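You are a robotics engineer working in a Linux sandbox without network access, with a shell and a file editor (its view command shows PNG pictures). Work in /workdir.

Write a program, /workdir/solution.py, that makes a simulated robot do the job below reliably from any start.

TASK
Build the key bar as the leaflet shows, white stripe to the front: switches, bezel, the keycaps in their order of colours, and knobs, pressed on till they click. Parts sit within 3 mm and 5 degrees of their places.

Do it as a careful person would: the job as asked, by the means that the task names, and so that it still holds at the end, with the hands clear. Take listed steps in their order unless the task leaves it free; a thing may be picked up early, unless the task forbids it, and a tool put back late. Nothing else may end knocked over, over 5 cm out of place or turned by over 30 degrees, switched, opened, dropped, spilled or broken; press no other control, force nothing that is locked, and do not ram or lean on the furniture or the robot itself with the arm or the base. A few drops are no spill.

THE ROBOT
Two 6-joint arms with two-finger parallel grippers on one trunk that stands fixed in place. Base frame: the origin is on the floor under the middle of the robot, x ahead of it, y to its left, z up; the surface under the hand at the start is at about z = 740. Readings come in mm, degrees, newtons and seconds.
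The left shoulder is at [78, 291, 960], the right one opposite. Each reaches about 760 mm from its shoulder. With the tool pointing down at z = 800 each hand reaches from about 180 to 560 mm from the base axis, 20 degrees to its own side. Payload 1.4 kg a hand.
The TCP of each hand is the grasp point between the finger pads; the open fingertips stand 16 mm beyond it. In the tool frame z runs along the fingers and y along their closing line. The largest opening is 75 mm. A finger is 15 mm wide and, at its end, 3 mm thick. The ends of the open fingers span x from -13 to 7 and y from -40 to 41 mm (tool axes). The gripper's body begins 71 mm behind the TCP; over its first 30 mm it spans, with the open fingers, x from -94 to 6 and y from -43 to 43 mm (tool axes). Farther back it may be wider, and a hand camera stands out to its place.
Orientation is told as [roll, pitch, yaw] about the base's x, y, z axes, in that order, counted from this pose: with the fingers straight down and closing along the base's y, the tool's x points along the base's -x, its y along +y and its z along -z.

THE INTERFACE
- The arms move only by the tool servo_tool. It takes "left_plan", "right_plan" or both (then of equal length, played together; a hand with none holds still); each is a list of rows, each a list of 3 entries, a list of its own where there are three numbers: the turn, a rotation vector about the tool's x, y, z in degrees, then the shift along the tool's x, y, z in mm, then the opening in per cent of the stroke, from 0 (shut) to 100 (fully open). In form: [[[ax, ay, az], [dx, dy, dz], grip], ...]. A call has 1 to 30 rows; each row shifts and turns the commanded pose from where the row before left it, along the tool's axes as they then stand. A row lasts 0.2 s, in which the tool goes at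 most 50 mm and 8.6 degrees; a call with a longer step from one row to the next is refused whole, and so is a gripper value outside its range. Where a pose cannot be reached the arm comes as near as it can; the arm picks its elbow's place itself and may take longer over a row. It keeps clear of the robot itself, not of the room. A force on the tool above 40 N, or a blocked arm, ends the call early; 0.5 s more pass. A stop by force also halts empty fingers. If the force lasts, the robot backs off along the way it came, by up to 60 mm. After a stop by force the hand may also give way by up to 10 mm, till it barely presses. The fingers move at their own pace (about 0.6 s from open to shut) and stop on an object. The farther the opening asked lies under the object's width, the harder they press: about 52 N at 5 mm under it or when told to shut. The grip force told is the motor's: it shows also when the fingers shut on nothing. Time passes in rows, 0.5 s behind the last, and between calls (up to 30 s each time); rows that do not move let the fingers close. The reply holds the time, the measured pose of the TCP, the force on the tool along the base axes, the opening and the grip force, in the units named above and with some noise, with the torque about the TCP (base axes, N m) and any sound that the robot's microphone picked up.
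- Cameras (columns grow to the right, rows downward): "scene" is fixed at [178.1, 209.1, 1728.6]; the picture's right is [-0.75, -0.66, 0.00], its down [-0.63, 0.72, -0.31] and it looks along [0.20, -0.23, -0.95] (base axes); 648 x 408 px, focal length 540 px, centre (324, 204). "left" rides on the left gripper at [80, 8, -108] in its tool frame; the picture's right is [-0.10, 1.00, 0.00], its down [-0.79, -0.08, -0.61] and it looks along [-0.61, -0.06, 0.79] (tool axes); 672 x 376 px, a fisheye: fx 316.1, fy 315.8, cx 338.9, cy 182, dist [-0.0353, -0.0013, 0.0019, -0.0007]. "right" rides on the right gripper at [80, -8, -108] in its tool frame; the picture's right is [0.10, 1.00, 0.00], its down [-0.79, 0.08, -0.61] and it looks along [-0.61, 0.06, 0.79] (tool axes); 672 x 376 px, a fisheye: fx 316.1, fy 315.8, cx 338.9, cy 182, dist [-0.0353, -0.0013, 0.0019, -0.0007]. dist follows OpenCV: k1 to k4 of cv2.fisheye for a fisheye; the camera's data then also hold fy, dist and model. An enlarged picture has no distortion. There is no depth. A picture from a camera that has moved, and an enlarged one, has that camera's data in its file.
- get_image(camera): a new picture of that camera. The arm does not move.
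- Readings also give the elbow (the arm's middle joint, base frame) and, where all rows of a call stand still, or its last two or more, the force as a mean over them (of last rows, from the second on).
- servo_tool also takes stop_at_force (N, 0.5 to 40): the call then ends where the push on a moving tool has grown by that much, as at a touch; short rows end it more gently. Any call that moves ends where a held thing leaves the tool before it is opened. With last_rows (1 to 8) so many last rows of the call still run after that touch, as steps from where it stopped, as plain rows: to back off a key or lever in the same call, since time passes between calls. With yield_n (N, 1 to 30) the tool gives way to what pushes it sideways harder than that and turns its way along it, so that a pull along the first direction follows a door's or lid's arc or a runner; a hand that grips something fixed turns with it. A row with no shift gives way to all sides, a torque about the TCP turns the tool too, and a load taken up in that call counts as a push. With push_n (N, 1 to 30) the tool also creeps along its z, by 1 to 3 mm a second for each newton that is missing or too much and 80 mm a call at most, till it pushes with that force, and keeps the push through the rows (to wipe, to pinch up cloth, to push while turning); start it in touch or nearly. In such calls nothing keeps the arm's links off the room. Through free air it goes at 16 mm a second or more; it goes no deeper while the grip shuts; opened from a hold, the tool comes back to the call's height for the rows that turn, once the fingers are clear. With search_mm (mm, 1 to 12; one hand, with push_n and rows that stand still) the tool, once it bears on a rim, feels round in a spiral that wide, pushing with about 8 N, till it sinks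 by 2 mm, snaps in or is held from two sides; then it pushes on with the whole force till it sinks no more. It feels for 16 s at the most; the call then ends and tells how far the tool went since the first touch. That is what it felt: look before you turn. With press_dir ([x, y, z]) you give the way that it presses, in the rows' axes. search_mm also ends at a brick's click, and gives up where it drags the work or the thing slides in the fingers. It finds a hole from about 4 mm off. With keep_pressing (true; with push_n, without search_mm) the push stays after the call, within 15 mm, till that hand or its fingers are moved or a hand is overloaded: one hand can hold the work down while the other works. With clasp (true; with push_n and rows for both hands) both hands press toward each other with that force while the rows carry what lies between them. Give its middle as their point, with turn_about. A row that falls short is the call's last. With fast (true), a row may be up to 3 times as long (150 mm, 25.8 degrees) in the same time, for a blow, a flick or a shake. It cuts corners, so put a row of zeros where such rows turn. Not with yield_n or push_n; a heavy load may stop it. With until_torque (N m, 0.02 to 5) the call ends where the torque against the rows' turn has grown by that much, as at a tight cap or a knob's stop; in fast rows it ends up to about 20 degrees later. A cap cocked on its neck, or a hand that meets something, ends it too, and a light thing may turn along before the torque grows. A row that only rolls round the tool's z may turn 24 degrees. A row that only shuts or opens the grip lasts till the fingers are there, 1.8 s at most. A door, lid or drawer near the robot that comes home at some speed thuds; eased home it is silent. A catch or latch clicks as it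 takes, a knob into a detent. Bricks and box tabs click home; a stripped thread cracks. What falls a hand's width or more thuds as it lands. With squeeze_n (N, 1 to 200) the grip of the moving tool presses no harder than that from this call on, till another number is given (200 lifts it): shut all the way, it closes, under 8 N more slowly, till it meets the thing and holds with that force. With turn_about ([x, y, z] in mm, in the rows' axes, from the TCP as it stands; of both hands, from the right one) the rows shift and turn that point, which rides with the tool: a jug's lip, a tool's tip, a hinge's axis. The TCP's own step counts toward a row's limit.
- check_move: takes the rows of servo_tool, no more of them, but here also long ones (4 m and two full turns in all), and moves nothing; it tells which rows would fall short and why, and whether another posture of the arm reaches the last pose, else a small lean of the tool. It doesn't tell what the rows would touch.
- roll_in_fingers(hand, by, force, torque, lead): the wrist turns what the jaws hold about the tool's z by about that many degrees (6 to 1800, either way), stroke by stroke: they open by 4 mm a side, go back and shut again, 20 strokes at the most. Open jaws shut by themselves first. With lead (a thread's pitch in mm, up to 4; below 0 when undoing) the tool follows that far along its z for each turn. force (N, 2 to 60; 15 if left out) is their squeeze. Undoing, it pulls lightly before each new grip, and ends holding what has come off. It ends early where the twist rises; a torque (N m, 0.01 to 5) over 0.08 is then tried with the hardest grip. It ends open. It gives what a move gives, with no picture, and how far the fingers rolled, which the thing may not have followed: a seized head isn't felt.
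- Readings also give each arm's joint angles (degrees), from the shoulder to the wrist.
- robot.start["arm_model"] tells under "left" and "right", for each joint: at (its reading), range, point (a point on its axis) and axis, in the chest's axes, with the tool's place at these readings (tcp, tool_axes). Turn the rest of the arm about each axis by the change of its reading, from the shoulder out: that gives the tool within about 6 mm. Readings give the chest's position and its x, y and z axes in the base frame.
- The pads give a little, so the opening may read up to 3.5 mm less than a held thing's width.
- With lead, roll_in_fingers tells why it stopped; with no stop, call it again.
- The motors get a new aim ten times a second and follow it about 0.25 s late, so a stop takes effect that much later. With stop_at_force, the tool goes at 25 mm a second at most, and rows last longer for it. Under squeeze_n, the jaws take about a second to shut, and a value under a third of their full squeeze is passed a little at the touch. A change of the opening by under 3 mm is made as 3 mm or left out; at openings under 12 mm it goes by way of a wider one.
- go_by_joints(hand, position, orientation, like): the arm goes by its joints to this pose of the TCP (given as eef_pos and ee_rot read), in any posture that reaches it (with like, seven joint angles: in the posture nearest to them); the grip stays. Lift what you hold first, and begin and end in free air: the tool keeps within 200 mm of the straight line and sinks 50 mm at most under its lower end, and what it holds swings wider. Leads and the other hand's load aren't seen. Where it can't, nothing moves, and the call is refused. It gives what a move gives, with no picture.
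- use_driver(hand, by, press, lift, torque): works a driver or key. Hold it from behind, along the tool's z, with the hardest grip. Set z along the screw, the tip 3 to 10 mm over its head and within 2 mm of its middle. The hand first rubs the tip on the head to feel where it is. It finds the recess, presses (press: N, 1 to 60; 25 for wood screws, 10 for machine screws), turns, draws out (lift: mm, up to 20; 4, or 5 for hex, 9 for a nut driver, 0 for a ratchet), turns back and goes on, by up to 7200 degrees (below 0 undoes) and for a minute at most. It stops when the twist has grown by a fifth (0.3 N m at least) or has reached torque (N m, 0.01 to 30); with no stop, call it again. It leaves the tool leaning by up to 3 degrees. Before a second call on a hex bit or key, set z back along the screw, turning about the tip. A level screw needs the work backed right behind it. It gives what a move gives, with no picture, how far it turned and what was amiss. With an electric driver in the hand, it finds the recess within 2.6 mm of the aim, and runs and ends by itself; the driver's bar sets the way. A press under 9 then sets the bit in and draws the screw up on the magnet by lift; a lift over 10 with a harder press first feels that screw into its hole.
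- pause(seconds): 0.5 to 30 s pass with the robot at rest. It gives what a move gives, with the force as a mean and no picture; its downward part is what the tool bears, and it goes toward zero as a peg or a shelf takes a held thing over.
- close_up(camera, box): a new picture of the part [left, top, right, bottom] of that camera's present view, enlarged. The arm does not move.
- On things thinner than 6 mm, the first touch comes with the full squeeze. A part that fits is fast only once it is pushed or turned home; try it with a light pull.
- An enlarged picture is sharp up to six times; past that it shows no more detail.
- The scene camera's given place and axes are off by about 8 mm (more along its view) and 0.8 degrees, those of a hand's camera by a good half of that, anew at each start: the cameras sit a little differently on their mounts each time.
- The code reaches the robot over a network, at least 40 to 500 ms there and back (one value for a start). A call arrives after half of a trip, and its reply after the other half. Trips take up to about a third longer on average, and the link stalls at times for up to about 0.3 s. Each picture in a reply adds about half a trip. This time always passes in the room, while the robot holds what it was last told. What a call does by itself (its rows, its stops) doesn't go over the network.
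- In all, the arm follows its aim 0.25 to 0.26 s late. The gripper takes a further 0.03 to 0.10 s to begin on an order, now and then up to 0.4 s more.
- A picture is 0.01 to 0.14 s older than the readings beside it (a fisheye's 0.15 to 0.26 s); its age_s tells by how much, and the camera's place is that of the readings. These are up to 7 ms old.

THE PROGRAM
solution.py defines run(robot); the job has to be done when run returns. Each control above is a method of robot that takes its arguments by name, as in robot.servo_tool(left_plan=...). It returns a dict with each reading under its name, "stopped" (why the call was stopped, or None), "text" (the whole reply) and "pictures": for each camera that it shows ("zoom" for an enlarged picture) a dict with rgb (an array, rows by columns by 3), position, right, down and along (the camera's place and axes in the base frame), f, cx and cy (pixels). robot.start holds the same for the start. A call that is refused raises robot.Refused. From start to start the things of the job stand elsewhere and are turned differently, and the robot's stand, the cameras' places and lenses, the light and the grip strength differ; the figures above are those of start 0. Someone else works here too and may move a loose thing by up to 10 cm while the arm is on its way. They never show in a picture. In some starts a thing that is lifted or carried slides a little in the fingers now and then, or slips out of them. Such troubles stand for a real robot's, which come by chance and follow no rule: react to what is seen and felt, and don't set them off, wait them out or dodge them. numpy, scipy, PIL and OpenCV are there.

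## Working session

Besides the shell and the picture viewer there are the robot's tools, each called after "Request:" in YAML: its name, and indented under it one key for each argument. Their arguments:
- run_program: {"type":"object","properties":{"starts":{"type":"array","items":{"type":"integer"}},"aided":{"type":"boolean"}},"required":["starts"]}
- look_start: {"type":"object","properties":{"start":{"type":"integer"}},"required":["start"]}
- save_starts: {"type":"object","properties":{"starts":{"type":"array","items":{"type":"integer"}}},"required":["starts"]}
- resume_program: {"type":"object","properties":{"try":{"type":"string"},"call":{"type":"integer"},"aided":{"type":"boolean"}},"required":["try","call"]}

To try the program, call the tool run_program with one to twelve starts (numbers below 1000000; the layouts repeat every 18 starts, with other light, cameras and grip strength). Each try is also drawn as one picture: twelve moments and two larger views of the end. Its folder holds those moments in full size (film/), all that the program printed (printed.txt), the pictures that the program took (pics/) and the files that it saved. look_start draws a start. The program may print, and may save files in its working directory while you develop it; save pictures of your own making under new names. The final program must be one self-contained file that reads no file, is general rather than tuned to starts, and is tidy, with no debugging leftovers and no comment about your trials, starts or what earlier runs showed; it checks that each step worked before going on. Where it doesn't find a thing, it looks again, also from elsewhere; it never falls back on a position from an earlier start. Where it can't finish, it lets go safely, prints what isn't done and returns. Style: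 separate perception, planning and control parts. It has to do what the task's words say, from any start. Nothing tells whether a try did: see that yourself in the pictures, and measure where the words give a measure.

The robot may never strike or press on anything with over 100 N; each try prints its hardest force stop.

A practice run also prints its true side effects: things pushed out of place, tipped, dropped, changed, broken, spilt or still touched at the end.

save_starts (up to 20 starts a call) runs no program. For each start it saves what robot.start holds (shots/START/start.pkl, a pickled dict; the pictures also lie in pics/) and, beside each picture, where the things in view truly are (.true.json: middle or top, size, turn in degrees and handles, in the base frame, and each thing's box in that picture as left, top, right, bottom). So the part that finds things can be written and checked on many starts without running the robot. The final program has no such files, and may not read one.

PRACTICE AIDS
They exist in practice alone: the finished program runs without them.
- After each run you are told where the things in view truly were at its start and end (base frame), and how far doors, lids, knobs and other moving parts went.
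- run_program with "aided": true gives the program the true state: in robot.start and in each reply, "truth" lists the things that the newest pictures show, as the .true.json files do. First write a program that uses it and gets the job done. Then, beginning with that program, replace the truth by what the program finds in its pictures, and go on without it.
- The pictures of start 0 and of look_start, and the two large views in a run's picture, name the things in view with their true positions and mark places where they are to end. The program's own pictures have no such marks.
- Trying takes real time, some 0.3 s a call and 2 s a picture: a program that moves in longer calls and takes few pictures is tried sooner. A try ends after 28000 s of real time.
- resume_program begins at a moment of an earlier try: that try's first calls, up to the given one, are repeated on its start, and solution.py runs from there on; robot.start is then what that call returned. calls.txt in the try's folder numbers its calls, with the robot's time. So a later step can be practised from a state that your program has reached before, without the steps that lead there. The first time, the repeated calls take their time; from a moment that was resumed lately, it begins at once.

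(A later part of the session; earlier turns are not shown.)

```bash
cd /workdir && cat src/a_geometry.py src/b_kit.py
```

```text
"""Builds the key bar: six switches, the bezel, six keycaps in their order of colours, and two knobs.

Perception finds the parts by their colour and fits their known edges to the hand cameras' pictures.
Planning chooses where the case is to lie, and for each part a hand, a grip and, if need be, a place
to set it down and take it anew. Control lands each part on its seat by sight and presses it home.
"""
from collections import defaultdict
from contextlib import suppress
from dataclasses import dataclass, field

import cv2
import numpy as np
from scipy.optimize import least_squares
from scipy.spatial import ConvexHull
from scipy.spatial.transform import Rotation


class Setback(Exception):
    """A step did not work; it may be tried again."""


class Bump(Setback):
    """The arm was stopped by force."""


class Replan(Setback):
    """A thing lies otherwise than was planned for, but it is known where."""


# ======================================================================================
# Geometry (mm and degrees; a pose is a 4 x 4 matrix)
# ======================================================================================

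UP = np.array([0.0, 0.0, 1.0])
POINTING_DOWN = np.diag([-1.0, 1.0, -1.0, 1.0])


def norm(vector):
    return float(np.linalg.norm(vector))


def unit(vector):
    return np.asarray(vector, float) / max(norm(vector), 1e-12)


def wrapped(angle, period=360.0):
    return (angle + period / 2) % period - period / 2


def bearing(vector):
    return float(np.degrees(np.arctan2(vector[1], vector[0])))


def rotation(vector):
    """The rotation matrix of a rotation vector."""
    return cv2.Rodrigues(np.radians(np.asarray(vector, float)))[0]


def rotation_vector(matrix):
    return Rotation.from_matrix(matrix[..., :3, :3]).as_rotvec(degrees=True)


def from_axes(axes):
    """The rotation matrix nearest to these three axes."""
    return Rotation.from_matrix(np.array(axes, float).T).as_matrix()


def make_pose(position=(0, 0, 0), turned=(0, 0, 0)):
    """A pose from a position and a rotation vector or matrix."""
    pose = np.eye(4)
    pose[:3, :3] = turned if np.ndim(turned) == 2 else rotation(turned)
    pose[:3, 3] = position
    return pose


def shift(x=0.0, y=0.0, z=0.0):
    return make_pose((x, y, z))


def turn(x=0.0, y=0.0, z=0.0):
    return make_pose(turned=(x, y, z))


def inverse(pose):
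    return make_pose(-pose[:3, :3].T @ pose[:3, 3], pose[:3, :3].T)


def carry(pose, points):
    """Points of the pose's own frame, told in the outer frame."""
    return np.asarray(points, float) @ pose[:3, :3].T + pose[:3, 3]


def carry_each(poses, points):
    """The same for an array of poses: one row of points for each."""
    return points @ poses[:, :3, :3].transpose(0, 2, 1) + poses[:, None, :3, 3]


def own_step(first, second):
    """Shift and turn from the first pose to the second, in the first one's axes."""
    step = inverse(first) @ second
    return np.r_[step[:3, 3], rotation_vector(step)]


def outer_step(first, second):
    """Shift and turn from the first pose to the second, in the outer axes."""
    turned = second[..., :3, :3] @ np.swapaxes(first[..., :3, :3], -1, -2)
    return np.concatenate([second[..., :3, 3] - first[..., :3, 3], rotation_vector(turned)], -1)


def moved(pose, step):
    """The pose after a step in the outer axes."""
    return make_pose(pose[:3, 3] + step[:3], rotation(step[3:]) @ pose[:3, :3])


def heading(pose):
    return bearing(pose[:3, 0])


def tilt_of(pose):
    return float(np.degrees(np.arccos(np.clip(pose[2, 2], -1, 1))))


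def levelled(pose):
    return make_pose(pose[:3, 3], (0, 0, heading(pose)))


def rectangle(length, width, z, x=0.0):
    return np.array([(x + a * length / 2, b * width / 2, z) for a, b in ((-1, -1), (1, -1), (1, 1), (-1, 1))])


def circle(radius, z, x=0.0, count=20):
    angles = np.arange(count) * 2 * np.pi / count
    return np.c_[x + radius * np.cos(angles), radius * np.sin(angles), np.full(count, z)]


def rounded_square(width, radius, z):
    angles = np.radians([quarter + angle for quarter in (0, 90, 180, 270) for angle in (0.01, 30, 60, 89.99)])
    arcs = np.c_[np.cos(angles), np.sin(angles)]
    return np.c_[np.sign(arcs) * (width / 2 - radius) + radius * arcs, np.full(len(arcs), z)]


def lattice(*lines):
    """All points whose coordinates come from these lists."""
    return np.stack(np.meshgrid(*lines, indexing="ij"), -1).reshape(-1, len(lines)).astype(float)
# ======================================================================================
# The kit: the parts' shapes, grips and seats, and the gripper's shape
# ======================================================================================

TABLE, HOLDER = 740.0, 752.6
BAR_LENGTH, BAR_WIDTH, CASE_HEIGHT = 204.0, 48.0, 20.0
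PITCH = 19.05
SOCKETS = (np.arange(6) - 2.5) * PITCH
SHAFTS = (-80.0, 80.0)
STRIPE_TO_FRONT = -90.0
ANY_CHANGE = (0, 0, 0)
CAP_CUES = dict(red=(0.1, -1, -0.4), orange=(0, -0.7, -0.7), yellow=(-0.1, 0, -1),
                green=(0.1, 1, -0.3), blue=(0.1, -0.2, 1), white=(-0.35, 0.3, 1))


class Shape:
    """Edges to look for, each with a cue (the change of Lab colour from inside to outside),
    and convex solids that hide what lies behind them."""

    def __init__(self):
        self.lines, self.outlined, self.solids = [], [], []

    def add_line(self, points, cue, closed=True, facing=None):
        """A line of fixed edges; with facing, it shows only from that side."""
        points = np.asarray(points, float)
        starts, ends = (points, np.roll(points, -1, 0)) if closed else (points[:-1], points[1:])
        self.lines.append((starts, ends, unit(cue), facing))
        return self

    def add_body(self, vertices, cue=None, solid=True):
        """A convex body; with a cue, its outline against the background is looked for."""
        vertices = np.vstack(vertices)
        if cue is not None:
            self.outlined.append((vertices, unit(cue)))
        if solid:
            self.solids.append((vertices, np.unique(ConvexHull(vertices).equations.round(3), axis=0)))
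        return self

    def add_shape(self, other, pose):
        axes = pose[:3, :3]
        self.lines += [(carry(pose, starts), carry(pose, ends), cue, None if facing is None else axes @ facing)
                       for starts, ends, cue, facing in other.lines]
        self.outlined += [(carry(pose, vertices), cue) for vertices, cue in other.outlined]
        self.solids += [(carry(pose, vertices), planes @ inverse(pose)) for vertices, planes in other.solids]
        return self

    @property
    def corners(self):
        return np.vstack([vertices for vertices, _ in self.solids])

    @property
    def middle(self):
        return (self.corners.min(0) + self.corners.max(0)) / 2

    def edges_seen_from(self, eye):
        edges = [(starts, ends, cue) for starts, ends, cue, facing in self.lines
                 if facing is None or (eye - starts[0]) @ facing > 0]
        for vertices, cue in self.outlined:
            along = unit(vertices.mean(0) - eye)
            right = unit(np.cross(along, np.eye(3)[np.argmin(np.abs(along))]))
            local = (vertices - eye) @ np.array([right, np.cross(along, right), along]).T
            flat = (1000 * local[:, :2] / np.maximum(local[:, 2:], 1.0)).astype(np.float32)
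            outline = vertices[cv2.convexHull(flat, clockwise=True, returnPoints=False)[:, 0]]
            edges.append((outline, np.roll(outline, -1, 0), cue))
        return (np.vstack([starts for starts, _, _ in edges]), np.vstack([ends for _, ends, _ in edges]),
                np.vstack([np.tile(cue, (len(starts), 1)) for starts, _, cue in edges]))


def case_shape(covered):
    """Origin: the middle of the top; the stripe is on the side at -y. Covered by the bezel, its top does not show."""
    shape = Shape().add_body([rectangle(BAR_LENGTH, BAR_WIDTH, z) for z in (-CASE_HEIGHT, 0)])
    for x in SHAFTS:
        shape.add_body([circle(2.96, 0, x), circle(2.96, 16.2, x), circle(2.16, 17, x)], ANY_CHANGE)
    if not covered:
        shape.add_line(rectangle(BAR_LENGTH, BAR_WIDTH, 0), (0, 0, 1))
        for x in SOCKETS:
            shape.add_line(rectangle(14.33, 14.33, 0, x), (0.7, 0.6, -0.4))
    return shape


def bezel_shape():
    """Origin: the middle of the underside."""
    faces = (0, 5.3)
    shape = Shape().add_body([rectangle(BAR_LENGTH, BAR_WIDTH, z) for z in faces], (0.3, -1, -0.2), solid=False)
    shape.add_line(rectangle(117.2, 20.5, 5.3), ANY_CHANGE)
    for x in SHAFTS:
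        shape.add_line(circle(3.4, 6, x), (0.8, 0.3, 0.4))
    for side in (-1, 1):
        shape.add_body([rectangle(43.4, BAR_WIDTH, z, side * 80.3) for z in faces])
        shape.add_body([rectangle(BAR_LENGTH, 13.75, z) + (0, side * 17.125, 0) for z in faces])
    return shape


def switch_shape(sunk):
    """Origin: under the middle of the flange. Sunk in a tray or socket, its base does not show."""
    housing = ((14.55, 0.86, 1.7), (14.55, 0.86, 5.8), (14.15, 0.66, 6.28), (13.15, 0.26, 6.48))
    base = ((12.6, 0.8, -4.6), (13.8, 0.8, -3.6), (13.8, 0.8, 0.3))
    shape = Shape().add_body([rounded_square(*level) for level in housing], (-0.7, 0.4, 0.5) if sunk else ANY_CHANGE)
    shape.add_body([rectangle(15.55, 15.55, z) for z in (0.3, 1.7)], (1, 0, 0))
    shape.add_line(rectangle(6.45, 6.45, 6.58), (0.7, -0.5, -0.5), facing=UP)
    shape.add_body([rectangle(*arm, z) for arm in ((4, 1.2), (1.2, 4)) for z in (6.48, 10)])
    return shape if sunk else shape.add_body([rounded_square(*level) for level in base], (1, 0, 0))


def cap_shape(cue):
    """Origin: the middle of the underside."""
    levels = ((18.12, 1.48, 0), (17.92, 1.48, 5.14), (17.15, 1.44, 9.25), (15.7, 1.41, 12.34), (14.16, 1.0, 13.21))
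    return Shape().add_body([rounded_square(*level) for level in levels], cue)


def knob_shape():
    """Origin: the middle of the underside."""
    shape = Shape().add_body([circle(10.93, z, count=40) for z in (0, 15.9)], (1, 0, 0.3))
    return shape.add_line(circle(10.4, 16.4, count=40), (-1, 0, 0), facing=UP)


def gripper_shape(width):
    """In the tool's frame, with the fingers that far apart."""
    outline = [(-36.1, 0, -20), (-4, 0, 16), (7, 0, 16), (7, 2.4, 16.25), (7, 3, 15), (7, 7.65, -11), (7, 15.6, -30)]
    waist = [(7, 0, -11), (7, 7.65, -11), (-28, 0, -11), (-28, 7.65, -11)]
    tip = [(-4, 0, 16), (7, 0, 16), (7, 3, 16), (-4, 3, 16)]
    root = [(7, 0, -56), (7, 27, -56), (-85, 0, -45), (-85, 27, -56)]
    shape = Shape().add_body([rectangle(105, 150, z, -45) for z in (-56, -140)])
    for side in (-1, 1):
        edge, lower, upper = ((np.array(points) + (0, width / 2, 0)) * (1, side, 1)
                              for points in (outline, tip + waist, waist + root))
        shape.add_line(edge[::-side], (1, 0, 0), closed=False).add_body([lower]).add_body([upper])
    return shape


def gripper_points(width):
    """Points on those parts of the fingers, the body and the camera that could touch something first."""
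    depths = np.array([16, 12, 8, 3, -3, -11, -20, -30])
    backs, thicknesses = -4 - (16 - depths) * 0.89, np.interp(-depths, (-16, 11, 30), (3, 7.65, 15.6))
    finger = np.vstack([lattice(np.linspace(back, 7, 3), (width / 2, width / 2 + thickness), [depth])
                        for depth, back, thickness in zip(depths, backs, thicknesses)])
    body = lattice((-94, -75, -55), np.linspace(-45, 45, 7), [-65])
    camera = carry(shift(80, 0, -108) @ turn(y=-37.6), lattice((-12, 12), (-22, -8, 8, 22), (-24, 0)))
    return np.vstack([finger, finger * (1, -1, 1), body, camera])


@dataclass
class Hold:
    """A pair of faces to grip: where along x, at which turns about z, how wide, and between which heights.
    A final hold also serves to put the part in its place."""
    x: float
    turns: tuple
    width: float
    heights: tuple
    final: bool = True


@dataclass(eq=False)
class Kind:
    """A kind of part.

    It looks the same after each period of a turn about z, and can also lie tipped by the given angles.
    Over its seat it comes to rest at the height `perch` if it misses, is safely in below `entry`, and waits
    to be pressed home at `proud`.
    """
    name: str
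    shape: Shape
    period: float
    holds: list
    tipped: tuple = ()
    perch: float = 0.0
    entry: float = 0.0
    proud: float = 0.0
    sunk: Shape = None

    @property
    def long(self):
        return self.period == 180

    @property
    def round(self):
        return self.period < 90

    def shape_on(self, support):
        return self.sunk if self.sunk and support > TABLE + 1 else self.shape


QUARTERS = (0, 90, 180, 270)
CASE = Kind("case", case_shape(False), 180,
            [Hold(x, (0, 180), BAR_WIDTH, (-14, 0), x == 0) for x in (0, -25, 25)]
            + [Hold(x, (90, 270), 6, (3, 16), False) for x in SHAFTS])
BEZEL = Kind("bezel", bezel_shape(), 180,
             [Hold(0, (0, 180), BAR_WIDTH, (1.5, 6))]
             + [Hold(x, (90, 270), 43.4, (0.8, 6), False) for x in (-80.3, 80.3)],
             perch=17, entry=15, proud=1.2)
SWITCH = Kind("switch", switch_shape(False), 90, [Hold(0, QUARTERS, 14.55, (2.8, 6.5))], (78, 97, 143),
              perch=5, entry=3.6, proud=1.3, sunk=switch_shape(True))
KNOB = Kind("knob", knob_shape(), 15, [Hold(0, tuple(range(0, 360, 15)), 21.8, (5, 15))], (90, 180),
            perch=10.3, entry=8.5, proud=1.5)
CAPS = {colour: Kind(f"{colour} keycap", cap_shape(cue), 90, [Hold(0, QUARTERS, 18, (2.5, 8))], (95, 180),
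                     perch=3.9, entry=3.0, proud=1.3) for colour, cue in CAP_CUES.items()}


@dataclass(eq=False)
class Seat:
    """The place of one part, in the case's frame."""
    kind: Kind
    pose: np.ndarray


# The leaflet's steps; with the stripe to the front, the keycaps run from left to right.
SEATS = ([Seat(SWITCH, shift(x)) for x in SOCKETS] + [Seat(BEZEL, shift())]
         + [Seat(cap, shift(x, 0, 6.6)) for cap, x in zip(CAPS.values(), SOCKETS)]
         + [Seat(KNOB, shift(x, 0, 6.7)) for x in SHAFTS])


def bar_shape(seats):
    """The case with parts on these seats; a switch under its keycap does not show."""
    shape = case_shape(any(seat.kind is BEZEL for seat in seats))
    capped = [seat.pose[0, 3] for seat in seats if seat.kind in CAPS.values()]
    for seat in seats:
        if not (seat.kind is SWITCH and seat.pose[0, 3] in capped):
            shape.add_shape(seat.kind.sunk or seat.kind.shape, seat.pose)
    return shape
```

```bash
cd /workdir && cat src/c_vision.py src/d_topview.py
```

```text
# ======================================================================================
# Perception: pictures, and fitting a shape's edges to them
# ======================================================================================

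class Picture:
    """One picture with its camera; `pose` is the camera's place in the base frame."""

    def __init__(self, data, pose=None):
        self.rgb = data["rgb"]
        self.focal = np.array([data["f"], data.get("fy", data["f"])], float)
        self.centre = np.array([data["cx"], data["cy"]], float)
        self.distortion = data.get("dist")
        axes = from_axes([data["right"], data["down"], data["along"]])
        self.pose = make_pose(data["position"], axes) if pose is None else pose
        self.size = np.array(self.rgb.shape[1::-1])
        self._colours = {}

    @property
    def eye(self):
        return self.pose[:3, 3]

    def colours(self, blur=0.6):
        """The picture in Lab, smoothed and brought to a standard brightness."""
        blur = round(2 ** (round(2 * np.log2(max(blur, 0.6))) / 2), 2)
        if blur not in self._colours:
            gain = np.clip(190 / np.percentile(self.rgb[::4, ::4].max(2), 85), 0.9, 1.8)
            scaled = np.minimum(self.rgb * np.float32(gain / 255), 1)
            self._colours[blur] = cv2.GaussianBlur(cv2.cvtColor(scaled, cv2.COLOR_RGB2Lab), (0, 0), blur)
        return self._colours[blur]

    def _bend(self, angle):
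        k = self.distortion
        return angle * (1 + k[0] * angle ** 2 + k[1] * angle ** 4 + k[2] * angle ** 6 + k[3] * angle ** 8)

    def project(self, points):
        local = (np.asarray(points, float) - self.eye) @ self.pose[:3, :3]
        if self.distortion is None:
            return local[..., :2] / np.maximum(local[..., 2:], 1.0) * self.focal + self.centre
        radius = np.maximum(np.hypot(local[..., 0], local[..., 1]), 1e-9)
        bent = self._bend(np.minimum(np.arctan2(radius, local[..., 2]), 1.6))
        return local[..., :2] * (bent / radius)[..., None] * self.focal + self.centre

    def scale_at(self, point):
        """Pixels per millimetre at that point."""
        offset = np.asarray(point) - self.eye
        depth = offset @ self.pose[:3, 2] if self.distortion is None else norm(offset)
        return self.focal[0] / max(depth, 30.0)

    def contains(self, pixels, margin=3):
        inside = ((pixels > margin) & (pixels < self.size - margin)).all(-1)
        if self.distortion is not None:
            inside &= np.linalg.norm(pixels - self.centre, axis=-1) < 315 - margin
        return inside


def sample(image, pixels):
    """Bilinear values at a two-dimensional array of pixel positions."""
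    grid = (pixels - 0.5).astype(np.float32)
    return cv2.remap(image, grid[..., 0], grid[..., 1], cv2.INTER_LINEAR, borderMode=cv2.BORDER_REPLICATE)


def hidden_by(planes, eye, points, margin):
    """Which points a convex solid, grown by the margin, hides from the eye."""
    start = planes[:, :3] @ eye + planes[:, 3] - margin
    rate = (points - eye) @ planes[:, :3].T
    cross = -start / np.where(np.abs(rate) < 1e-9, 1e-9, rate)
    enter = np.where(rate < 0, cross, -np.inf).max(1)
    leave = np.where(rate >= 0, cross, np.inf).min(1)
    return (enter < leave) & (enter < 1) & (leave > 0)


def unhidden(picture, points, blockers):
    """Which points (base frame) none of the blockers, pairs of shape and pose, hides."""
    free = np.ones(len(points), bool)
    for shape, pose in blockers:
        back = inverse(pose)
        eye, local = carry(back, picture.eye), carry(back, points)
        for _, planes in shape.solids:
            free &= ~hidden_by(planes, eye, local, 0.4)
    return free


@dataclass
class EdgePoints:
    points: np.ndarray
    tangents: np.ndarray
    cues: np.ndarray

    def __len__(self):
        return len(self.points)

    def in_picture(self, picture, pose):
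        """Pixel positions and outward normals."""
        pixels = picture.project(carry(pose, self.points))
        along = picture.project(carry(pose, self.points + 0.01 * self.tangents)) - pixels
        along /= np.linalg.norm(along, axis=1, keepdims=True) + 1e-12
        return pixels, np.c_[-along[:, 1], along[:, 0]]


def visible_edges(picture, shape, pose, blockers=(), most=700):
    """Evenly spaced points on those edges of the shape that the picture should show."""
    eye = carry(inverse(pose), picture.eye)
    starts, ends, cues = shape.edges_seen_from(eye)
    first, last = picture.project(carry(pose, starts)), picture.project(carry(pose, ends))
    marks = np.r_[0, np.cumsum(np.minimum(np.linalg.norm(last - first, axis=1), 900))]
    spacing = max(1.5, marks[-1] / most)
    spots = np.arange(spacing / 2, marks[-1], spacing)
    index = np.searchsorted(marks, spots) - 1
    spans = (ends - starts)[index]
    points = starts[index] + spans * ((spots - marks[index]) / np.diff(marks)[index])[:, None]
    placed = carry(pose, points)
    keep = picture.contains(picture.project(placed)) & unhidden(picture, placed, blockers)
    for _, planes in shape.solids:
        keep &= ~hidden_by(planes, eye, points, -0.25)
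    tangents = spans / np.linalg.norm(spans, axis=1, keepdims=True)
    return EdgePoints(points[keep], tangents[keep], cues[index][keep])


def response(change, cues):
    """How strongly a change of colour agrees with the cue; a cue of zero takes any change."""
    return np.where(cues.any(-1), (change * cues).sum(-1), 0.7 * np.linalg.norm(change, axis=-1))


def find_edges(picture, pixels, normals, cues, reach):
    """The offset along each normal to the best edge within reach (pixels), and its strength."""
    step = max(0.5, reach / 10)
    image = picture.colours(step)
    offsets = np.arange(-np.ceil(reach / step) - 3, np.ceil(reach / step) + 4) * step
    line = pixels[:, None] + offsets[None, :, None] * normals[:, None]
    aside = np.c_[normals[:, 1], -normals[:, 0]][:, None] * 2 * step
    profile = (sample(image, line - aside) + sample(image, line) + sample(image, line + aside)) / 3
    strength = response(profile[:, 4:] - profile[:, :-4], cues[:, None])
    before, here, after = strength[:, :-2], strength[:, 1:-1], strength[:, 2:]
    offsets = offsets[3:-3]
    merit = np.sqrt(np.maximum(here, 0)) * np.exp(-0.5 * (offsets / reach) ** 2)
    merit *= (here >= before) & (here >= after)
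    best = (np.arange(len(pixels)), merit.argmax(1))
    curve = np.minimum(before[best] - 2 * here[best] + after[best], -1e-6)
    fine = np.clip(0.5 * (before[best] - after[best]) / curve, -0.5, 0.5)
    return offsets[best[1]] + fine * step, np.where(merit[best] > 0, here[best], 0)


@dataclass
class Fit:
    """A fitted pose, the share of the expected edges that were found, their length in mm,
    and the information matrix of a step in the base axes."""
    pose: np.ndarray
    support: float = 0.0
    length: float = 0.0
    information: np.ndarray = None

    @property
    def merit(self):
        """The length found, less a share of the length missed."""
        return self.length * (1.3 - 0.3 / max(self.support, 0.01))


def prior_of(shifts, turns, axes=np.eye(3)):
    """The information matrix of a guess that may be this far off along and about the axes."""
    both = np.kron(np.eye(2), axes[:3, :3])
    return both @ np.diag(1 / np.r_[shifts, turns] ** 2) @ both.T


WEAKEST_EDGE = 1.5


def fit_shape(picture, shape, guess, prior, blockers=(), reach=2.0, start=None):
    """Moves the shape till its edges lie on the picture's, which are first sought within reach (mm)."""
    pose = guess if start is None else start
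    scale = picture.scale_at(pose[:3, 3])
    ranges = [max(reach * scale, 3.0)]
    while ranges[-1] > 3.0:
        ranges.append(max(ranges[-1] * 0.6, 3.0))
    for pixels_off in ranges + [3.0]:
        edges = visible_edges(picture, shape, pose, blockers)
        if len(edges) < 12:
            return Fit(pose)
        pixels, normals = edges.in_picture(picture, pose)
        offsets, strength = find_edges(picture, pixels, normals, edges.cues, pixels_off)
        found = pixels + offsets[:, None] * normals
        trust = np.clip(strength / WEAKEST_EDGE - 1, 0, 1) * 12 / len(edges) / (pixels_off / 10) ** 2
        for width in (0.6, 0.4, 0.25, 0.2):
            points = carry(pose, edges.points)
            errors = ((picture.project(points + 0.01 * np.eye(4, 3)[:, None]) - found) * normals).sum(2)
            error, gradient = errors[3], (errors[:3] - errors[3]).T / 0.01
            slopes = np.c_[gradient, np.radians(np.cross(points - pose[:3, 3], gradient))].T
            weighted = slopes * (trust / (1 + (error / (width * pixels_off)) ** 2))
            information = weighted @ slopes.T + prior
            pose = moved(pose, -np.linalg.solve(information, weighted @ error + prior @ outer_step(guess, pose)))
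    agrees = (np.abs(error) < max(1.0, 0.2 * scale)) & (strength > WEAKEST_EDGE)
    gaps = np.linalg.norm(np.diff(edges.points, axis=0), axis=1)
    return Fit(pose, float(agrees.mean()), float(agrees.sum() * np.median(gaps)), information)


def promising_starts(picture, shape, guesses, blockers, radius, count):
    """The best few pairs of a guess and a level shift of it, and the step between the shifts tried."""
    scale = picture.scale_at(guesses[0][:3, 3])
    step = max(radius / 7, 1.5 / scale)
    line = np.arange(-np.round(radius / step), np.round(radius / step) + 1) * step
    shifts = lattice(line, line, [0])
    image = picture.colours(0.5 * step * scale)
    ranked = []
    for guess in guesses:
        edges = visible_edges(picture, shape, guess, blockers, most=220)
        if len(edges) < 8:
            continue
        across = edges.in_picture(picture, guess)[1] * max(0.7 * step * scale, 1.0)
        pixels = picture.project(carry(guess, edges.points)[None] + shifts[:, None])
        change = sample(image, pixels + across) - sample(image, pixels - across)
        scores = (np.tanh(response(change, edges.cues[None]) / 8) * picture.contains(pixels)).mean(1)
        ranked += [(scores[i], guess, shift(*shifts[i]) @ guess) for i in np.argsort(-scores)[:25]]
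    chosen = []
    for _, guess, start in sorted(ranked, key=lambda entry: -entry[0]):
        steps = [outer_step(start, other) for _, other in chosen]
        if all(norm(apart[:3]) > 2.5 * step or norm(apart[3:]) > 16 for apart in steps):
            chosen.append((guess, start))
        if len(chosen) == count:
            break
    return chosen, step


def search_shape(picture, shape, guesses, prior, blockers=(), radius=8.0, count=3):
    """Fits the shape from the most promising poses round the guesses and keeps the best fit."""
    starts, step = promising_starts(picture, shape, guesses, blockers, radius, count)
    fits = [fit_shape(picture, shape, guess, prior, blockers, max(1.0, 1.5 * step), start) for guess, start in starts]
    return max(fits, key=lambda fit: fit.merit, default=Fit(guesses[0]))


def swivelled(pose, angles):
    """The pose turned about the vertical by each of the angles."""
    return [moved(pose, np.array([0, 0, 0, 0, 0, angle])) for angle in angles]
# ======================================================================================
# Perception: telling things by their colour in a view from above
# ======================================================================================

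CELL = 1.5
GRID = np.dstack(np.meshgrid(np.arange(170, 880, CELL), np.arange(-640, 640, CELL), [TABLE + 6], indexing="ij"))

# Each hue as log(red / green) and log(blue / green), counted from the mat's own.
HUES = dict(mat=(0, 0), red=(0.9, 0.07), orange=(0.47, -0.6), yellow=(0.08, -0.9), green=(-0.66, -0.37),
            blue=(-0.45, 0.66), brown=(0.3, -0.1), pink=(0.3, 0.25), grey=(-0.08, 0.14),
            mint=(-0.45, 0.02), teal=(-0.7, 0.25))


def tints(rgb):
    """log(red / green), log(blue / green) and log brightness."""
    logs = np.log(rgb.astype(np.float32) + 8)
    return np.stack([logs[..., 0] - logs[..., 1], logs[..., 2] - logs[..., 1], logs.mean(-1)], -1)


def mat_tint(values):
    """The usual tint among those values that could be the tan mat's."""
    tan = (np.abs(values[:, 0] - 0.1) < 0.13) & (np.abs(values[:, 1] + 0.2) < 0.14) & (values[:, 2] > 4.3)
    return np.median(values[tan] if tan.sum() > 50 else values, axis=0)


def distances_to(mask):
    return np.minimum(cv2.distanceTransform((~mask).astype(np.uint8), cv2.DIST_L2, 5), 1000) * CELL


def grown(mask, distance):
    return distances_to(mask) <= distance


def smoothed(mask, gaps, specks):
    """The mask with its narrow gaps filled and its thin specks taken away."""
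    return grown(~grown(~grown(mask, gaps / 2), gaps / 2 + specks / 2), specks / 2)


def cells_of(points):
    """The grid's row and column for each point."""
    index = np.round((np.asarray(points)[..., :2] - GRID[0, 0, :2]) / CELL).astype(int)
    return tuple(np.moveaxis(np.clip(index, 0, np.array(GRID.shape[:2]) - 1), -1, 0))


def footprint(*groups):
    """The cells under the convex outline of each group of points."""
    mask = np.zeros(GRID.shape[:2], np.uint8)
    for points in groups:
        cv2.fillConvexPoly(mask, cv2.convexHull(np.stack(cells_of(points)[::-1], -1).astype(np.int32)), 1)
    return mask > 0


def regions(mask, smallest, largest=np.inf):
    """The mask's connected parts of such an area, each as a mask."""
    _, labels, boxes, _ = cv2.connectedComponentsWithStats(mask.astype(np.uint8))
    areas = boxes[1:, 4] * CELL ** 2
    return [labels == 1 + index for index in np.flatnonzero((areas > smallest) & (areas < largest))]


def outward_of(mask):
    """The cells that lie beside the mask's or farther from the robot's midline."""
    mask = cv2.dilate(mask.astype(np.uint8), np.ones((121, 9), np.uint8)) > 0
    right, left = np.split(mask, [cells_of((0, 0))[1]], axis=1)
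    return np.hstack([np.maximum.accumulate(right[:, ::-1], 1)[:, ::-1], np.maximum.accumulate(left, 1)])


@dataclass
class Patch:
    """A patch of colour: the rectangle round it with its -y side to the front, the height of what it
    lies on, and what it could be."""
    pose: np.ndarray
    size: np.ndarray
    support: float
    kinds: list


class TopView:
    """A picture laid flat on the table, with a mask for each hue."""

    def __init__(self, picture, blockers):
        pixels = picture.project(GRID)
        coarse = GRID[::4, ::4]
        free = unhidden(picture, coarse.reshape(-1, 3), blockers).reshape(coarse.shape[:2])
        hidden = np.kron(~free, np.ones((4, 4), bool))[:GRID.shape[0], :GRID.shape[1]]
        self.slant = np.linalg.norm(GRID - picture.eye, axis=2) / (picture.eye[2] - TABLE)
        self.seen = picture.contains(pixels) & (self.slant < 2.1) & ~grown(hidden, 12)
        values = tints(sample(picture.rgb, pixels))
        self.tints = values - mat_tint(values[self.seen])
        nearest = np.argmin([np.hypot(*(self.tints[..., :2] - hue).transpose(2, 0, 1)) for hue in HUES.values()], 0)
        self.masks = {name: (nearest == index) & self.seen for index, name in enumerate(HUES)}
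        brightness = self.tints[..., 2]
        self.masks["dark"] = self.mask("grey", "mat") & (brightness < -0.9)
        self.masks["white"] = self.masks["grey"] & (brightness > -0.12)
        self.masks["mat"] &= ~self.masks["dark"]
        self.masks["grey"] &= ~self.mask("dark", "white")
        self.foreign = outward_of(smoothed(smoothed(self.mask("mint", "teal"), 0, 16), 90, 40))
        paper = smoothed(smoothed(self.masks["white"], 6, 18), 80, 50)
        self.paper = footprint(*(GRID[part] for part in regions(paper, 3000)))

    def mask(self, *names):
        return np.any([self.masks[name] for name in names], axis=0)

    def patches(self, mask, smallest, largest, kinds):
        """The mask's patches of such an area, but none on the leaflet or on a neighbouring mat."""
        elsewhere, found = self.foreign | grown(self.paper, 15) | (np.abs(GRID[..., 0] - 520) > 290), []
        for inside in regions(mask, smallest, largest):
            centre, size, angle = cv2.minAreaRect(GRID[inside][:, :2].astype(np.float32))
            along = STRIPE_TO_FRONT + wrapped(angle + 90 * (size[1] > size[0]) - STRIPE_TO_FRONT, 180)
            pose = make_pose((*centre, TABLE + 6), (0, 0, along))
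            pink = max(self.masks["pink"][cells_of(carry(pose, circle(radius, 0)))].mean() for radius in (8, 16))
            if elsewhere[inside].mean() < 0.3:
                found.append(Patch(pose, np.sort(size)[::-1], HOLDER if pink > 0.35 else TABLE, kinds))
        return found

    def candidates(self, covered, thorough):
        """Patches that could be parts; `covered` tells whether the bezel lies on the case."""
        hues = {CASE: ["brown", "grey", "dark", *CAPS]} if covered else {CASE: ["grey"], BEZEL: ["brown"]}
        found, pale = [], self.mask("white", "dark") | self.masks["grey"] & grown(self.masks["white"], 6)
        for kind, names in hues.items():
            solid = smoothed(smoothed(self.mask(*names), 3, 5), 26, 28)
            found += [patch for patch in self.patches(solid, 6000, 26000, [kind])
                      if 185 < patch.size[0] < 290 and patch.size[1] < 130]
            pale &= ~grown(solid, 3)
        for colour in set(CAPS) - {"white"}:
            found += self.patches(smoothed(self.masks[colour], 3, 7), 120, 1200, [CAPS[colour]])
        near_white = grown(smoothed(self.masks["white"], 0, 3), 14) & (self.slant < 1.55)
        return found + [patch for patch in self.patches(smoothed(pale, 8, 8), 110, 1500, [SWITCH, KNOB, CAPS["white"]])
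                        if patch.size[0] < 60 and (thorough or near_white[cells_of(patch.pose[:3, 3])])]

    def front_edge(self):
        """How clearly the table's bright front edge shows, and how far ahead it lies for each column."""
        light = cv2.GaussianBlur(self.tints[..., 2], (0, 0), 1.0)
        drop = np.where(self.seen & np.roll(self.seen, 5, 0), np.clip(light - np.roll(light, 5, 0), -0.1, 0.2), 0)
        columns = np.flatnonzero(np.abs(GRID[0, :, 1]) < 400)[::3]
        rows = np.flatnonzero((GRID[:, 0, 0] > 200) & (GRID[:, 0, 0] < 460))
        slopes = np.tan(np.radians(np.arange(-6, 6.1, 0.5)))
        lifts = np.round(slopes[:, None] * GRID[0, columns, 1] / CELL).astype(int)
        scores = drop[np.maximum(rows[None, :, None] + lifts[:, None], 0), columns].mean(2)
        slope, row = np.unravel_index(scores.argmax(), scores.shape)
        return float(scores.max()), GRID[rows[row], 0, 0] + slopes[slope] * GRID[0, :, 1]
```

```bash
cd /workdir && cat src/e_things.py src/f_kinematics.py
```

```text
# ======================================================================================
# Perception: recognising things, and measuring them from near
# ======================================================================================

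@dataclass(eq=False)
class Thing:
    """A part that lies loose, or the case with what has been fitted to it."""
    kind: Kind
    shape: Shape
    pose: np.ndarray
    support: float

    @property
    def upright(self):
        return tilt_of(self.pose) < 25

    @property
    def middle(self):
        return carry(self.pose, self.shape.middle)

    @property
    def corners(self):
        return carry(self.pose, self.shape.corners)

    @property
    def frame(self):
        """A level frame with the thing's own y: at its origin or, if it is tipped, under its middle."""
        position = self.pose[:3, 3] if self.upright else (*self.middle[:2], self.corners[:, 2].min())
        return make_pose(position, (0, 0, bearing(self.pose[:3, 1]) - 90))

    def resting_pose(self, eye):
        """The pose in which it looks the same from the eye and rests on its support."""
        return settled(self.shape, levelled(self.pose) if self.upright else self.pose, eye, self.support)

    @property
    def holds(self):
        return self.kind.holds if self.upright else [Hold(0, (0, 180), self.kind.holds[0].width, (2.5, 13), False)]


def settled(shape, pose, eye, support):
    """The pose slid along the line of sight till the shape rests at the support's height."""
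    ray = carry(pose, shape.middle) - eye
    gap = carry(pose, shape.corners)[:, 2].min() - support
    return shift(*(-ray * gap / ray[2])) @ pose


def convincing(fit, kind):
    return fit.support > 0.55 and fit.length > (200 if kind.long else 25)


def try_as(picture, patch, thing, tips, blockers):
    """Fits the thing to the patch, tipped by any of these angles; a long one's height is in doubt, too."""
    shape, kind = thing.shape, thing.kind
    yaws = (-5, 0, 5) if kind.long else range(0, 360 if any(tips) else kind.period, 15)
    heights = thing.support + np.array((-28, -14, 0, 14, 28) if kind.long else [0])
    guesses = [settled(shape, patch.pose @ turn(z=yaw) @ turn(y=tip) @ shift(*-shape.middle), picture.eye, height)
               for tip in tips for yaw in yaws for height in heights]
    prior = prior_of((20, 20, 10), (8, 8, 10) if any(tips) else (3, 3, 10))
    fit = search_shape(picture, shape, guesses, prior, blockers, 21 if kind.long else 9, 3 + any(tips) + 3 * kind.long)
    for reach in (4, 1) if kind.long else (1,):
        if fit.support > 0.4:
            fit = max(fit_shape(picture, shape, fit.pose, prior, blockers, reach), fit,
                      key=lambda other: other.merit * (0.95 if other is fit else 1))
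    return fit


def recognise(picture, patch, shape_of_bar, blockers):
    """The thing that explains the patch best, with its fit; upright things are tried first."""
    thing, best = None, Fit(patch.pose)
    for kind, tips in [(kind, [0]) for kind in patch.kinds] + [(kind, kind.tipped) for kind in patch.kinds if kind.tipped]:
        if best.support > (0.7 if any(tips) and tilt_of(best.pose) < 7 else 0.85):
            break
        support = TABLE if kind is CASE else patch.support
        shape = shape_of_bar if kind is CASE else kind.shape if any(tips) else kind.shape_on(support)
        trial = Thing(kind, shape, patch.pose, support)
        fit = try_as(picture, patch, trial, tips, blockers)
        if convincing(fit, kind) and fit.merit > best.merit:
            thing, best, trial.pose = trial, fit, fit.pose
    log("   seen", patch.pose[:2, 3], patch.support, patch.kinds[0].name, "->", thing and thing.kind.name, round(best.support, 2), round(best.length), round(tilt_of(best.pose)))  #DEV
    shot("seen", picture, [(thing.shape, best.pose)] if thing else [(Shape().add_line(rectangle(*patch.size, 0), UP), patch.pose)], blockers, best.support < 0.7, patch=patch)  #DEV
    return thing and (thing, best)


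def stripe_evidence(picture, case, blockers):
    """Up to 1 if the stripe is where this pose of the case has it, down to -1 if it is on the other side."""
    eye = carry(inverse(case), picture.eye)
    side = np.sign(eye[1])
    points = carry(case, lattice((-10.2, -3.5), [side * BAR_WIDTH / 2], np.arange(-45, 46, 3))[:, ::-1])
    pixels = picture.project(points)
    shown = (picture.contains(pixels) & unhidden(picture, points, blockers)).reshape(2, -1).all(0)
    if abs(eye[1]) - BAR_WIDTH / 2 < 0.27 * norm(eye) or shown.mean() < 0.5:
        return 0.0
    stripe, above = sample(picture.colours(), pixels.reshape(2, -1, 2))[:, shown, 0]
    log("   stripe", side, round((abs(eye[1]) - 24) / norm(eye), 2), np.median(stripe), np.median(above))  #DEV
    return float(-side * np.clip(np.median(stripe - above) / 8 - 1, -1, 1))


def find_again(picture, thing, blockers, radius):
    """Fits a thing that should lie within that radius of where it was last seen.
    The bar looks much the same a key farther on; that is believed only if it fits clearly better."""
    turning = radius >= 5 and not (thing.kind.round and thing.upright)
    turns = np.array([-1, 0, 1] if turning else [0]) * (radius / 4 if thing.kind.long else 10)
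    lean = 0.7 if thing.upright else 4
    for height in (1.2, 6):
        prior = prior_of((radius, radius, height), (lean, lean, 1 + radius / 2))
        fit = search_shape(picture, thing.shape, swivelled(thing.pose, turns), prior, blockers, radius)
        if convincing(fit, thing.kind):
            break
    if thing.kind is CASE and radius >= 5:
        rivals = [search_shape(picture, thing.shape, [fit.pose @ shift(PITCH * keys)], prior, blockers, 3, 1)
                  for keys in (-2, -1, 1, 2)]
        log("   rivals", np.array([rival.merit / max(fit.merit, 1) for rival in rivals]))  #DEV
        fit = max([fit] + rivals, key=lambda rival: rival.merit * (1.3 if rival is fit else 1))
    return fit


def find_in_hand(picture, shape, tool, held, blockers):
    """Fits a held part; tells also whether it has slid away from where it was held."""
    steady = fit_shape(picture, shape, tool @ held, prior_of((0.25, 0.25, 0.25), (0.7, 0.7, 1.5), tool), blockers, 1.0)
    if steady.support > 0.8:
        return steady, False
    guesses = [tool @ shift(z=slide) @ held for slide in range(-4, 9, 2)]
    slid = search_shape(picture, shape, guesses, prior_of((1, 0.3, 1.5), (0.7, 3, 1.5), tool), blockers, 2.5, 5)
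    return (slid, True) if slid.merit > 1.3 * steady.merit + 3 else (steady, False)


# ======================================================================================
# Perception: the scene as a whole
# ======================================================================================

@dataclass(eq=False)
class Sighting:
    """A thing as one view shows it; `seen` is its pose in the tool's frame."""
    thing: Thing
    fit: Fit
    seen: np.ndarray
    stripe: float


@dataclass(eq=False)
class View:
    """A hand camera's whole picture with the things recognised in it."""
    hand: object
    read_joints: np.ndarray
    picture: Picture
    gripper: Shape
    sightings: list = field(default_factory=list)

    def top_view(self):
        """Places the picture and its things by the hand's present calibration."""
        tool = self.hand.arm.forward(self.read_joints + self.hand.offsets)
        self.picture.pose = tool @ self.hand.mount
        for sighting in self.sightings:
            sighting.thing.pose = tool @ sighting.seen
        return TopView(self.picture, [(self.gripper, tool)])


class Scene:
    """The case (`bar`), the loose parts, the heights of all else, and the mat's free ground."""

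    def __init__(self, views, former_bar):
        tops = [view.top_view() for view in views]
        seen, mat, pink, paper, foreign = np.any(
            [(top.seen, top.masks["mat"], top.masks["pink"], top.paper, top.foreign) for top in tops], 0)
        holders = footprint(*(GRID[part] for part in regions(smoothed(smoothed(pink & ~mat, 0, 6), 34, 20), 1000)))
        ranked = sorted(((sighting, view.picture) for view in views for sighting in view.sightings),
                        key=lambda pair: -pair[0].fit.support ** 3 * pair[1].scale_at(pair[0].thing.middle))
        for sighting, picture in ranked:
            self.put_down(sighting.thing, picture.eye, holders)
        self.bar = self.turned_by_stripe([found for found, _ in ranked if found.thing.kind is CASE], former_bar)
        self.loose = []
        for sighting, picture in ranked:
            if self.is_new(sighting.thing, picture) and not (foreign | paper)[cells_of(sighting.thing.middle)]:
                self.loose.append(sighting.thing)
        holders |= footprint(*(thing.corners for thing in self.loose if thing.kind is BEZEL and thing.support == HOLDER))
        explained = grown(footprint(*(thing.corners for thing in self.things)) | holders, 20)
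        unknown = smoothed(seen & ~mat & ~explained, 0, 10)
        paper &= ~footprint(*(thing.corners for thing in self.things))
        self.fixtures = np.select([paper, unknown, holders],
                                  [TABLE + 15 + 2 * distances_to(~paper), TABLE + 18, HOLDER - 0.6], TABLE).astype(np.float32)
        self.ground = smoothed(seen, 30, 0) & ~grown(foreign, 10) & (GRID[..., 0] > self.front_edge(tops) + 5)

    @staticmethod
    def put_down(thing, eye, holders):
        """Moves a sighted thing along the line of sight onto the table or the holder that it lies on."""
        if not thing.kind.long:
            shape = thing.kind.shape
            inside = [holders[cells_of(carry(settled(shape, thing.pose, eye, height), shape.middle))]
                      for height in (TABLE, HOLDER)]
            thing.support = HOLDER if (any if thing.upright else all)(inside) else TABLE
            thing.shape = thing.kind.shape_on(thing.support) if thing.upright else shape
        thing.pose = thing.resting_pose(eye)

    @staticmethod
    def turned_by_stripe(sightings, former_bar):
        """The best sighting of the case, turned as the stripe and its former pose tell; None if that is in doubt."""
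        if not sightings:
            return None
        bar = sightings[0].thing
        along = bar.pose[:3, 0]
        evidence = sum(sighting.stripe * np.sign(sighting.thing.pose[:3, 0] @ along) for sighting in sightings)
        evidence += 0.8 * former_bar.pose[:3, 0] @ along if former_bar else 0
        bar.pose = bar.pose @ turn(z=180 * (evidence < 0))
        return bar if abs(evidence) > 0.7 else None

    def is_new(self, thing, picture):
        """Whether this is a loose part that has not been listed yet."""
        listed = any(norm(other.middle[:2] - thing.middle[:2]) < 15 or other.kind is thing.kind not in (SWITCH, KNOB)
                     for other in self.loose)
        on_bar = self.bar and not unhidden(picture, thing.middle[None], [(self.bar.shape, self.bar.pose)])[0]
        return not (thing.kind is CASE or listed or on_bar)

    @property
    def things(self):
        return self.loose + ([self.bar] if self.bar else [])

    def front_edge(self, tops):
        """Where the table begins; if that does not show clearly, at the nearest of the things."""
        clearness, edge = max((top.front_edge() for top in tops), key=lambda found: found[0])
        middles = np.array([thing.middle for thing in self.things] + [GRID[-1, 0]])
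        log("   edge", round(clearness, 2), np.mean(edge))  #DEV
        if clearness < 0.05 or (middles[:, 0] < edge[cells_of(middles)[1]] - 10).any():
            return middles[:, 0].min() - 10
        return edge

    def heights(self, without=(), margin=0.0):
        """The height at each cell, with everything grown by the margin and these things left out."""
        heights = self.fixtures.copy()
        for thing in set(self.things) - set(without):
            for vertices, _ in thing.shape.solids:
                corners = carry(thing.pose, vertices)
                heights = np.maximum(heights, footprint(corners) * np.float32(corners[:, 2].max()))
        return cv2.dilate(heights, cv2.getStructuringElement(cv2.MORPH_ELLIPSE, (2 * round(margin / CELL) + 1,) * 2))

    def room_on_mat(self, without, edge_bonus):
        """How far each cell is from the nearest obstacle; the mat's edge may be that much nearer."""
        room = np.minimum(distances_to(self.heights(without) > TABLE + 1), distances_to(~self.ground) + edge_bonus)
        return room * self.ground
# ======================================================================================
# Planning: the arms' kinematics and their calibration
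# ======================================================================================

class Kinematics:
    """One arm: a turning base, three parallel joints, and a wrist that swings and rolls."""

    JOINTS = [0, 1, 3, 4, 5, 6]
    LEVEL = np.array([0.0, 0.0, 90.0, 0.0, 90.0, 0.0])
    STIFFNESS = np.radians([80.0, 80.0, 80.0, 10.0, 10.0, 10.0])

    def __init__(self, start, side):
        model = start["arm_model"][side]
        self.footing = np.eye(4)
        chest = make_pose(start["chest position"], from_axes(start["chest axes"]))
        self.limits = np.array(model["range"])[self.JOINTS]
        self.reference = np.array(model["at"])[self.JOINTS]
        self.points = carry(chest, np.array(model["point"])[self.JOINTS])
        self.axes = np.array([chest[:3, :3] @ unit(axis) for axis in np.array(model["axis"])[self.JOINTS]])
        self.tool = chest @ make_pose(model["tcp"], from_axes(model["tool_axes"]))
        self.tool, self.points, self.axes = self.chain(self.LEVEL)
        self.reference = self.LEVEL
        self.base, shoulder, elbow, wrist, swing = self.points[:5]
        self.shoulder = np.array([shoulder[0] - self.base[0], shoulder[2]])
        self.upper_arm, self.forearm = norm(elbow - shoulder), norm(wrist - elbow)
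        self.forearm_rise = np.arctan2(wrist[2] - elbow[2], wrist[0] - elbow[0])
        self.wrist_link = swing[0] - wrist[0]
        self.wrist_centre = carry(inverse(self.tool), [swing[0], swing[1], wrist[2]])
        self.signs = np.sign([self.axes[0, 2], self.axes[4, 2], self.axes[5, 0]])

    def chain(self, joints):
        """The tool's pose, and each joint's point and axis."""
        link, points, axes = self.footing, [], []
        for point, axis, angle in zip(self.points, self.axes, joints - self.reference):
            points.append(carry(link, point))
            axes.append(link[:3, :3] @ axis)
            spin = rotation(axis * angle)
            link = link @ make_pose(point - spin @ point, spin)
        return link @ self.tool, np.array(points), np.array(axes)

    def forward(self, joints):
        return self.chain(joints)[0]

    def solve(self, poses):
        """Joint angles for one pose or an array of them, and the reach that is to spare (mm)."""
        poses = inverse(self.footing) @ np.asarray(poses)
        centre = poses[..., :3, :3] @ self.wrist_centre + poses[..., :3, 3]
        x, y = centre[..., 0] - self.base[0], centre[..., 1] - self.base[1]
        yaw = np.arctan2(y, x)
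        turned = poses[..., :3, :3] @ self.tool[:3, :3].T
        cos, sin = np.cos(yaw)[..., None], np.sin(yaw)[..., None]
        ahead = cos * turned[..., 0, :] + sin * turned[..., 1, :]
        aside = cos * turned[..., 1, :] - sin * turned[..., 0, :]
        pitch = np.arctan2(-turned[..., 2, 0], ahead[..., 0])
        out = np.hypot(x, y) - self.shoulder[0] - self.wrist_link * np.cos(pitch)
        rise = centre[..., 2] - self.shoulder[1] + self.wrist_link * np.sin(pitch)
        longest = self.upper_arm + self.forearm - 2
        span = np.minimum(np.hypot(out, rise), longest)
        cosine = (span ** 2 - self.upper_arm ** 2 - self.forearm ** 2) / (2 * self.upper_arm * self.forearm)
        bend = np.arccos(np.clip(cosine, -1, 1))
        lean = np.arctan2(out, rise) - np.arctan2(self.forearm * np.sin(bend),
                                                  self.upper_arm + self.forearm * np.cos(bend))
        elbow = bend + self.forearm_rise - np.pi / 2
        joints = np.stack([self.signs[0] * yaw, lean, elbow, pitch - lean - elbow,
                           self.signs[1] * np.arcsin(np.clip(aside[..., 0], -1, 1)),
                           self.signs[2] * np.arctan2(-aside[..., 2], aside[..., 1])], -1)
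        return np.degrees(joints) + self.LEVEL, longest - np.hypot(out, rise)

    def room(self, poses):
        """How far each pose is from the nearest limit, in degrees of a joint or mm of reach."""
        joints, spare = self.solve(poses)
        to_limits = np.minimum(joints - self.limits[:, 0], self.limits[:, 1] - joints).min(-1)
        return np.minimum(to_limits, spare)

    def joints_for(self, poses):
        return self.solve(poses)[0]

    def yielding(self, joints, force, point=(0, 0, 16)):
        """How far the joints' aims have to lead for the tool to push with that force at that point."""
        tool, points, axes = self.chain(joints)
        return np.cross(axes, carry(tool, point) - points) @ np.asarray(force, float) / 1000 / self.STIFFNESS

    def station(self, radius, inward, height, tilt, roll):
        """A pose of the tool at that distance from the arm's base, swung inward and tilted outward."""
        side = np.sign(self.base[1])
        return (shift(*self.base[:2]) @ turn(z=-side * inward) @ shift(radius, 0, height)
                @ turn(z=side * roll) @ POINTING_DOWN @ turn(y=-tilt))

    @staticmethod
    def vertical(pose, rise, pace=20.0):
        count = int(abs(rise) / pace) + 1
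        return [shift(z=rise * step / count) @ pose for step in range(1, count + 1)] if abs(rise) > 1 else []

    def swing(self, first, last, pace=40.0):
        """Poses along an arc round the arm's base; what is level at both ends stays level."""
        ends = np.array([first[:3, 3], last[:3, 3]]) - self.base * (1, 1, 0)
        polar = np.array([(norm(end[:2]), bearing(end), end[2]) for end in ends])
        rolls = [wrapped(bearing(pose[:3, 1]) - 90 - angle) + angle for pose, angle in zip((first, last), polar[:, 1])]
        yaw = rolls[1] - rolls[0]
        lean = own_step(turn(z=yaw) @ first, last)[3:]
        count = int(max(norm(ends[1] - ends[0]), 6.5 * abs(yaw), 6.5 * norm(lean)) / pace) + 1
        poses = []
        for share in np.arange(1, count + 1) / count:
            radius, angle, height = polar[0] + share * (polar[1] - polar[0])
            position = carry(shift(*self.base[:2]) @ turn(z=angle), (radius, 0, height))
            poses.append(make_pose(position, rotation(UP * yaw * share) @ first[:3, :3] @ rotation(lean * share)))
        return poses

    def route(self, start, end, points):
        """Poses along a way that rises till these points of the tool clear all parts, swings across, and sinks."""
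        first, last = (shift(z=max(TRAVEL_HEIGHT - carry(pose, points)[:, 2].min(), 0)) @ pose for pose in (start, end))
        return (self.vertical(start, first[2, 3] - start[2, 3]) + self.swing(first, last)
                + self.vertical(last, end[2, 3] - last[2, 3]))


TRAVEL_HEIGHT = TABLE + 60


class Calibration:
    """Finds how each arm's joints and footing differ from their readings.

    It goes by the hand cameras' views of the things that are one of a kind and lie level at a known height.
    """

    EXPECTED = np.array([0, 0, 0, 0, 0, 0, 0, 0, 2, 0, -1.1])
    SPREAD = np.array([1, 1.5, 1.5, 2.5, 2.5, 2.5, 7, 4, 3, 0.4, 0.4])

    def __init__(self, hands, views):
        self.hands, self.views, self.marks = hands, views, {}
        rows = [self.row_for(index, sighting) for index, view in enumerate(views) for sighting in view.sightings
                if sighting.thing.upright and sighting.thing.kind not in (SWITCH, KNOB)
                and sighting.fit.support > (0.7 if sighting.thing.kind is BEZEL else 0.8)]
        if not rows:
            raise Setback("none of the parts is in view")
        self.view_index, self.mark_index, self.seen, self.weights = (np.array(column) for column in zip(*rows))

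    def row_for(self, index, sighting):
        thing, eye = sighting.thing, self.views[index].picture.eye
        mark = self.marks.setdefault(thing.kind, thing.resting_pose(eye))
        apart = heading(mark) - heading(thing.pose)
        doubt = np.r_[(thing.middle - eye) * (0.003 if thing.kind.long else 0.015), 0, 0, 0]
        scatter = np.diag([1, 1, 1] + [0.3 if thing.kind.long else 3] * 3) ** 2
        covariance = 0.5 * np.linalg.inv(sighting.fit.information) + scatter + np.outer(doubt, doubt)
        return (index, list(self.marks).index(thing.kind), sighting.seen @ turn(z=apart - wrapped(apart, thing.kind.period)),
                np.linalg.inv(np.linalg.cholesky(covariance)))

    @staticmethod
    def footing(hand, errors):
        return make_pose(hand.model.base + errors[6:9], (*errors[9:], 0)) @ shift(*-hand.model.base)

    def split(self, values):
        errors, moves = np.split(values, [len(self.hands) * len(self.EXPECTED)])
        return dict(zip(self.hands, self.EXPECTED + self.SPREAD * errors.reshape(len(self.hands), -1))), moves.reshape(-1, 3)

    def misfits(self, values, tolerance):
        """In standard deviations; a sighting that is off by more than the tolerance counts ever less."""
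        errors, moves = self.split(values)
        tools = np.array([self.footing(view.hand, errors[view.hand])
                          @ view.hand.model.forward(view.read_joints + errors[view.hand][:6]) for view in self.views])
        marks = np.array([moved(mark, np.array([x, y, 0, 0, 0, angle]))
                          for mark, (x, y, angle) in zip(self.marks.values(), moves)])
        steps = outer_step(marks[self.mark_index], tools[self.view_index] @ self.seen)
        misfits = (self.weights @ steps[..., None])[..., 0]
        squares = np.sum(misfits ** 2, axis=1, keepdims=True) / tolerance ** 2 + 1e-9
        return np.r_[values[:-moves.size], moves.ravel() / 500, (misfits * np.sqrt(np.log1p(squares) / squares)).ravel()]

    def apply(self):
        values = np.zeros(len(self.hands) * len(self.EXPECTED) + 3 * len(self.marks))
        for tolerance in (40, 4):
            values = least_squares(self.misfits, values, max_nfev=15, args=(tolerance,)).x
        for hand, errors in self.split(values)[0].items():
            hand.offsets, hand.arm.footing = errors[:6], self.footing(hand, errors)
            log("calibration", hand.side, errors, len(self.seen), self.misfits(values, 1e4)[-6 * len(self.seen):].reshape(-1, 6).std(0))  #DEV
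        save_calibration(self)  #DEV
```

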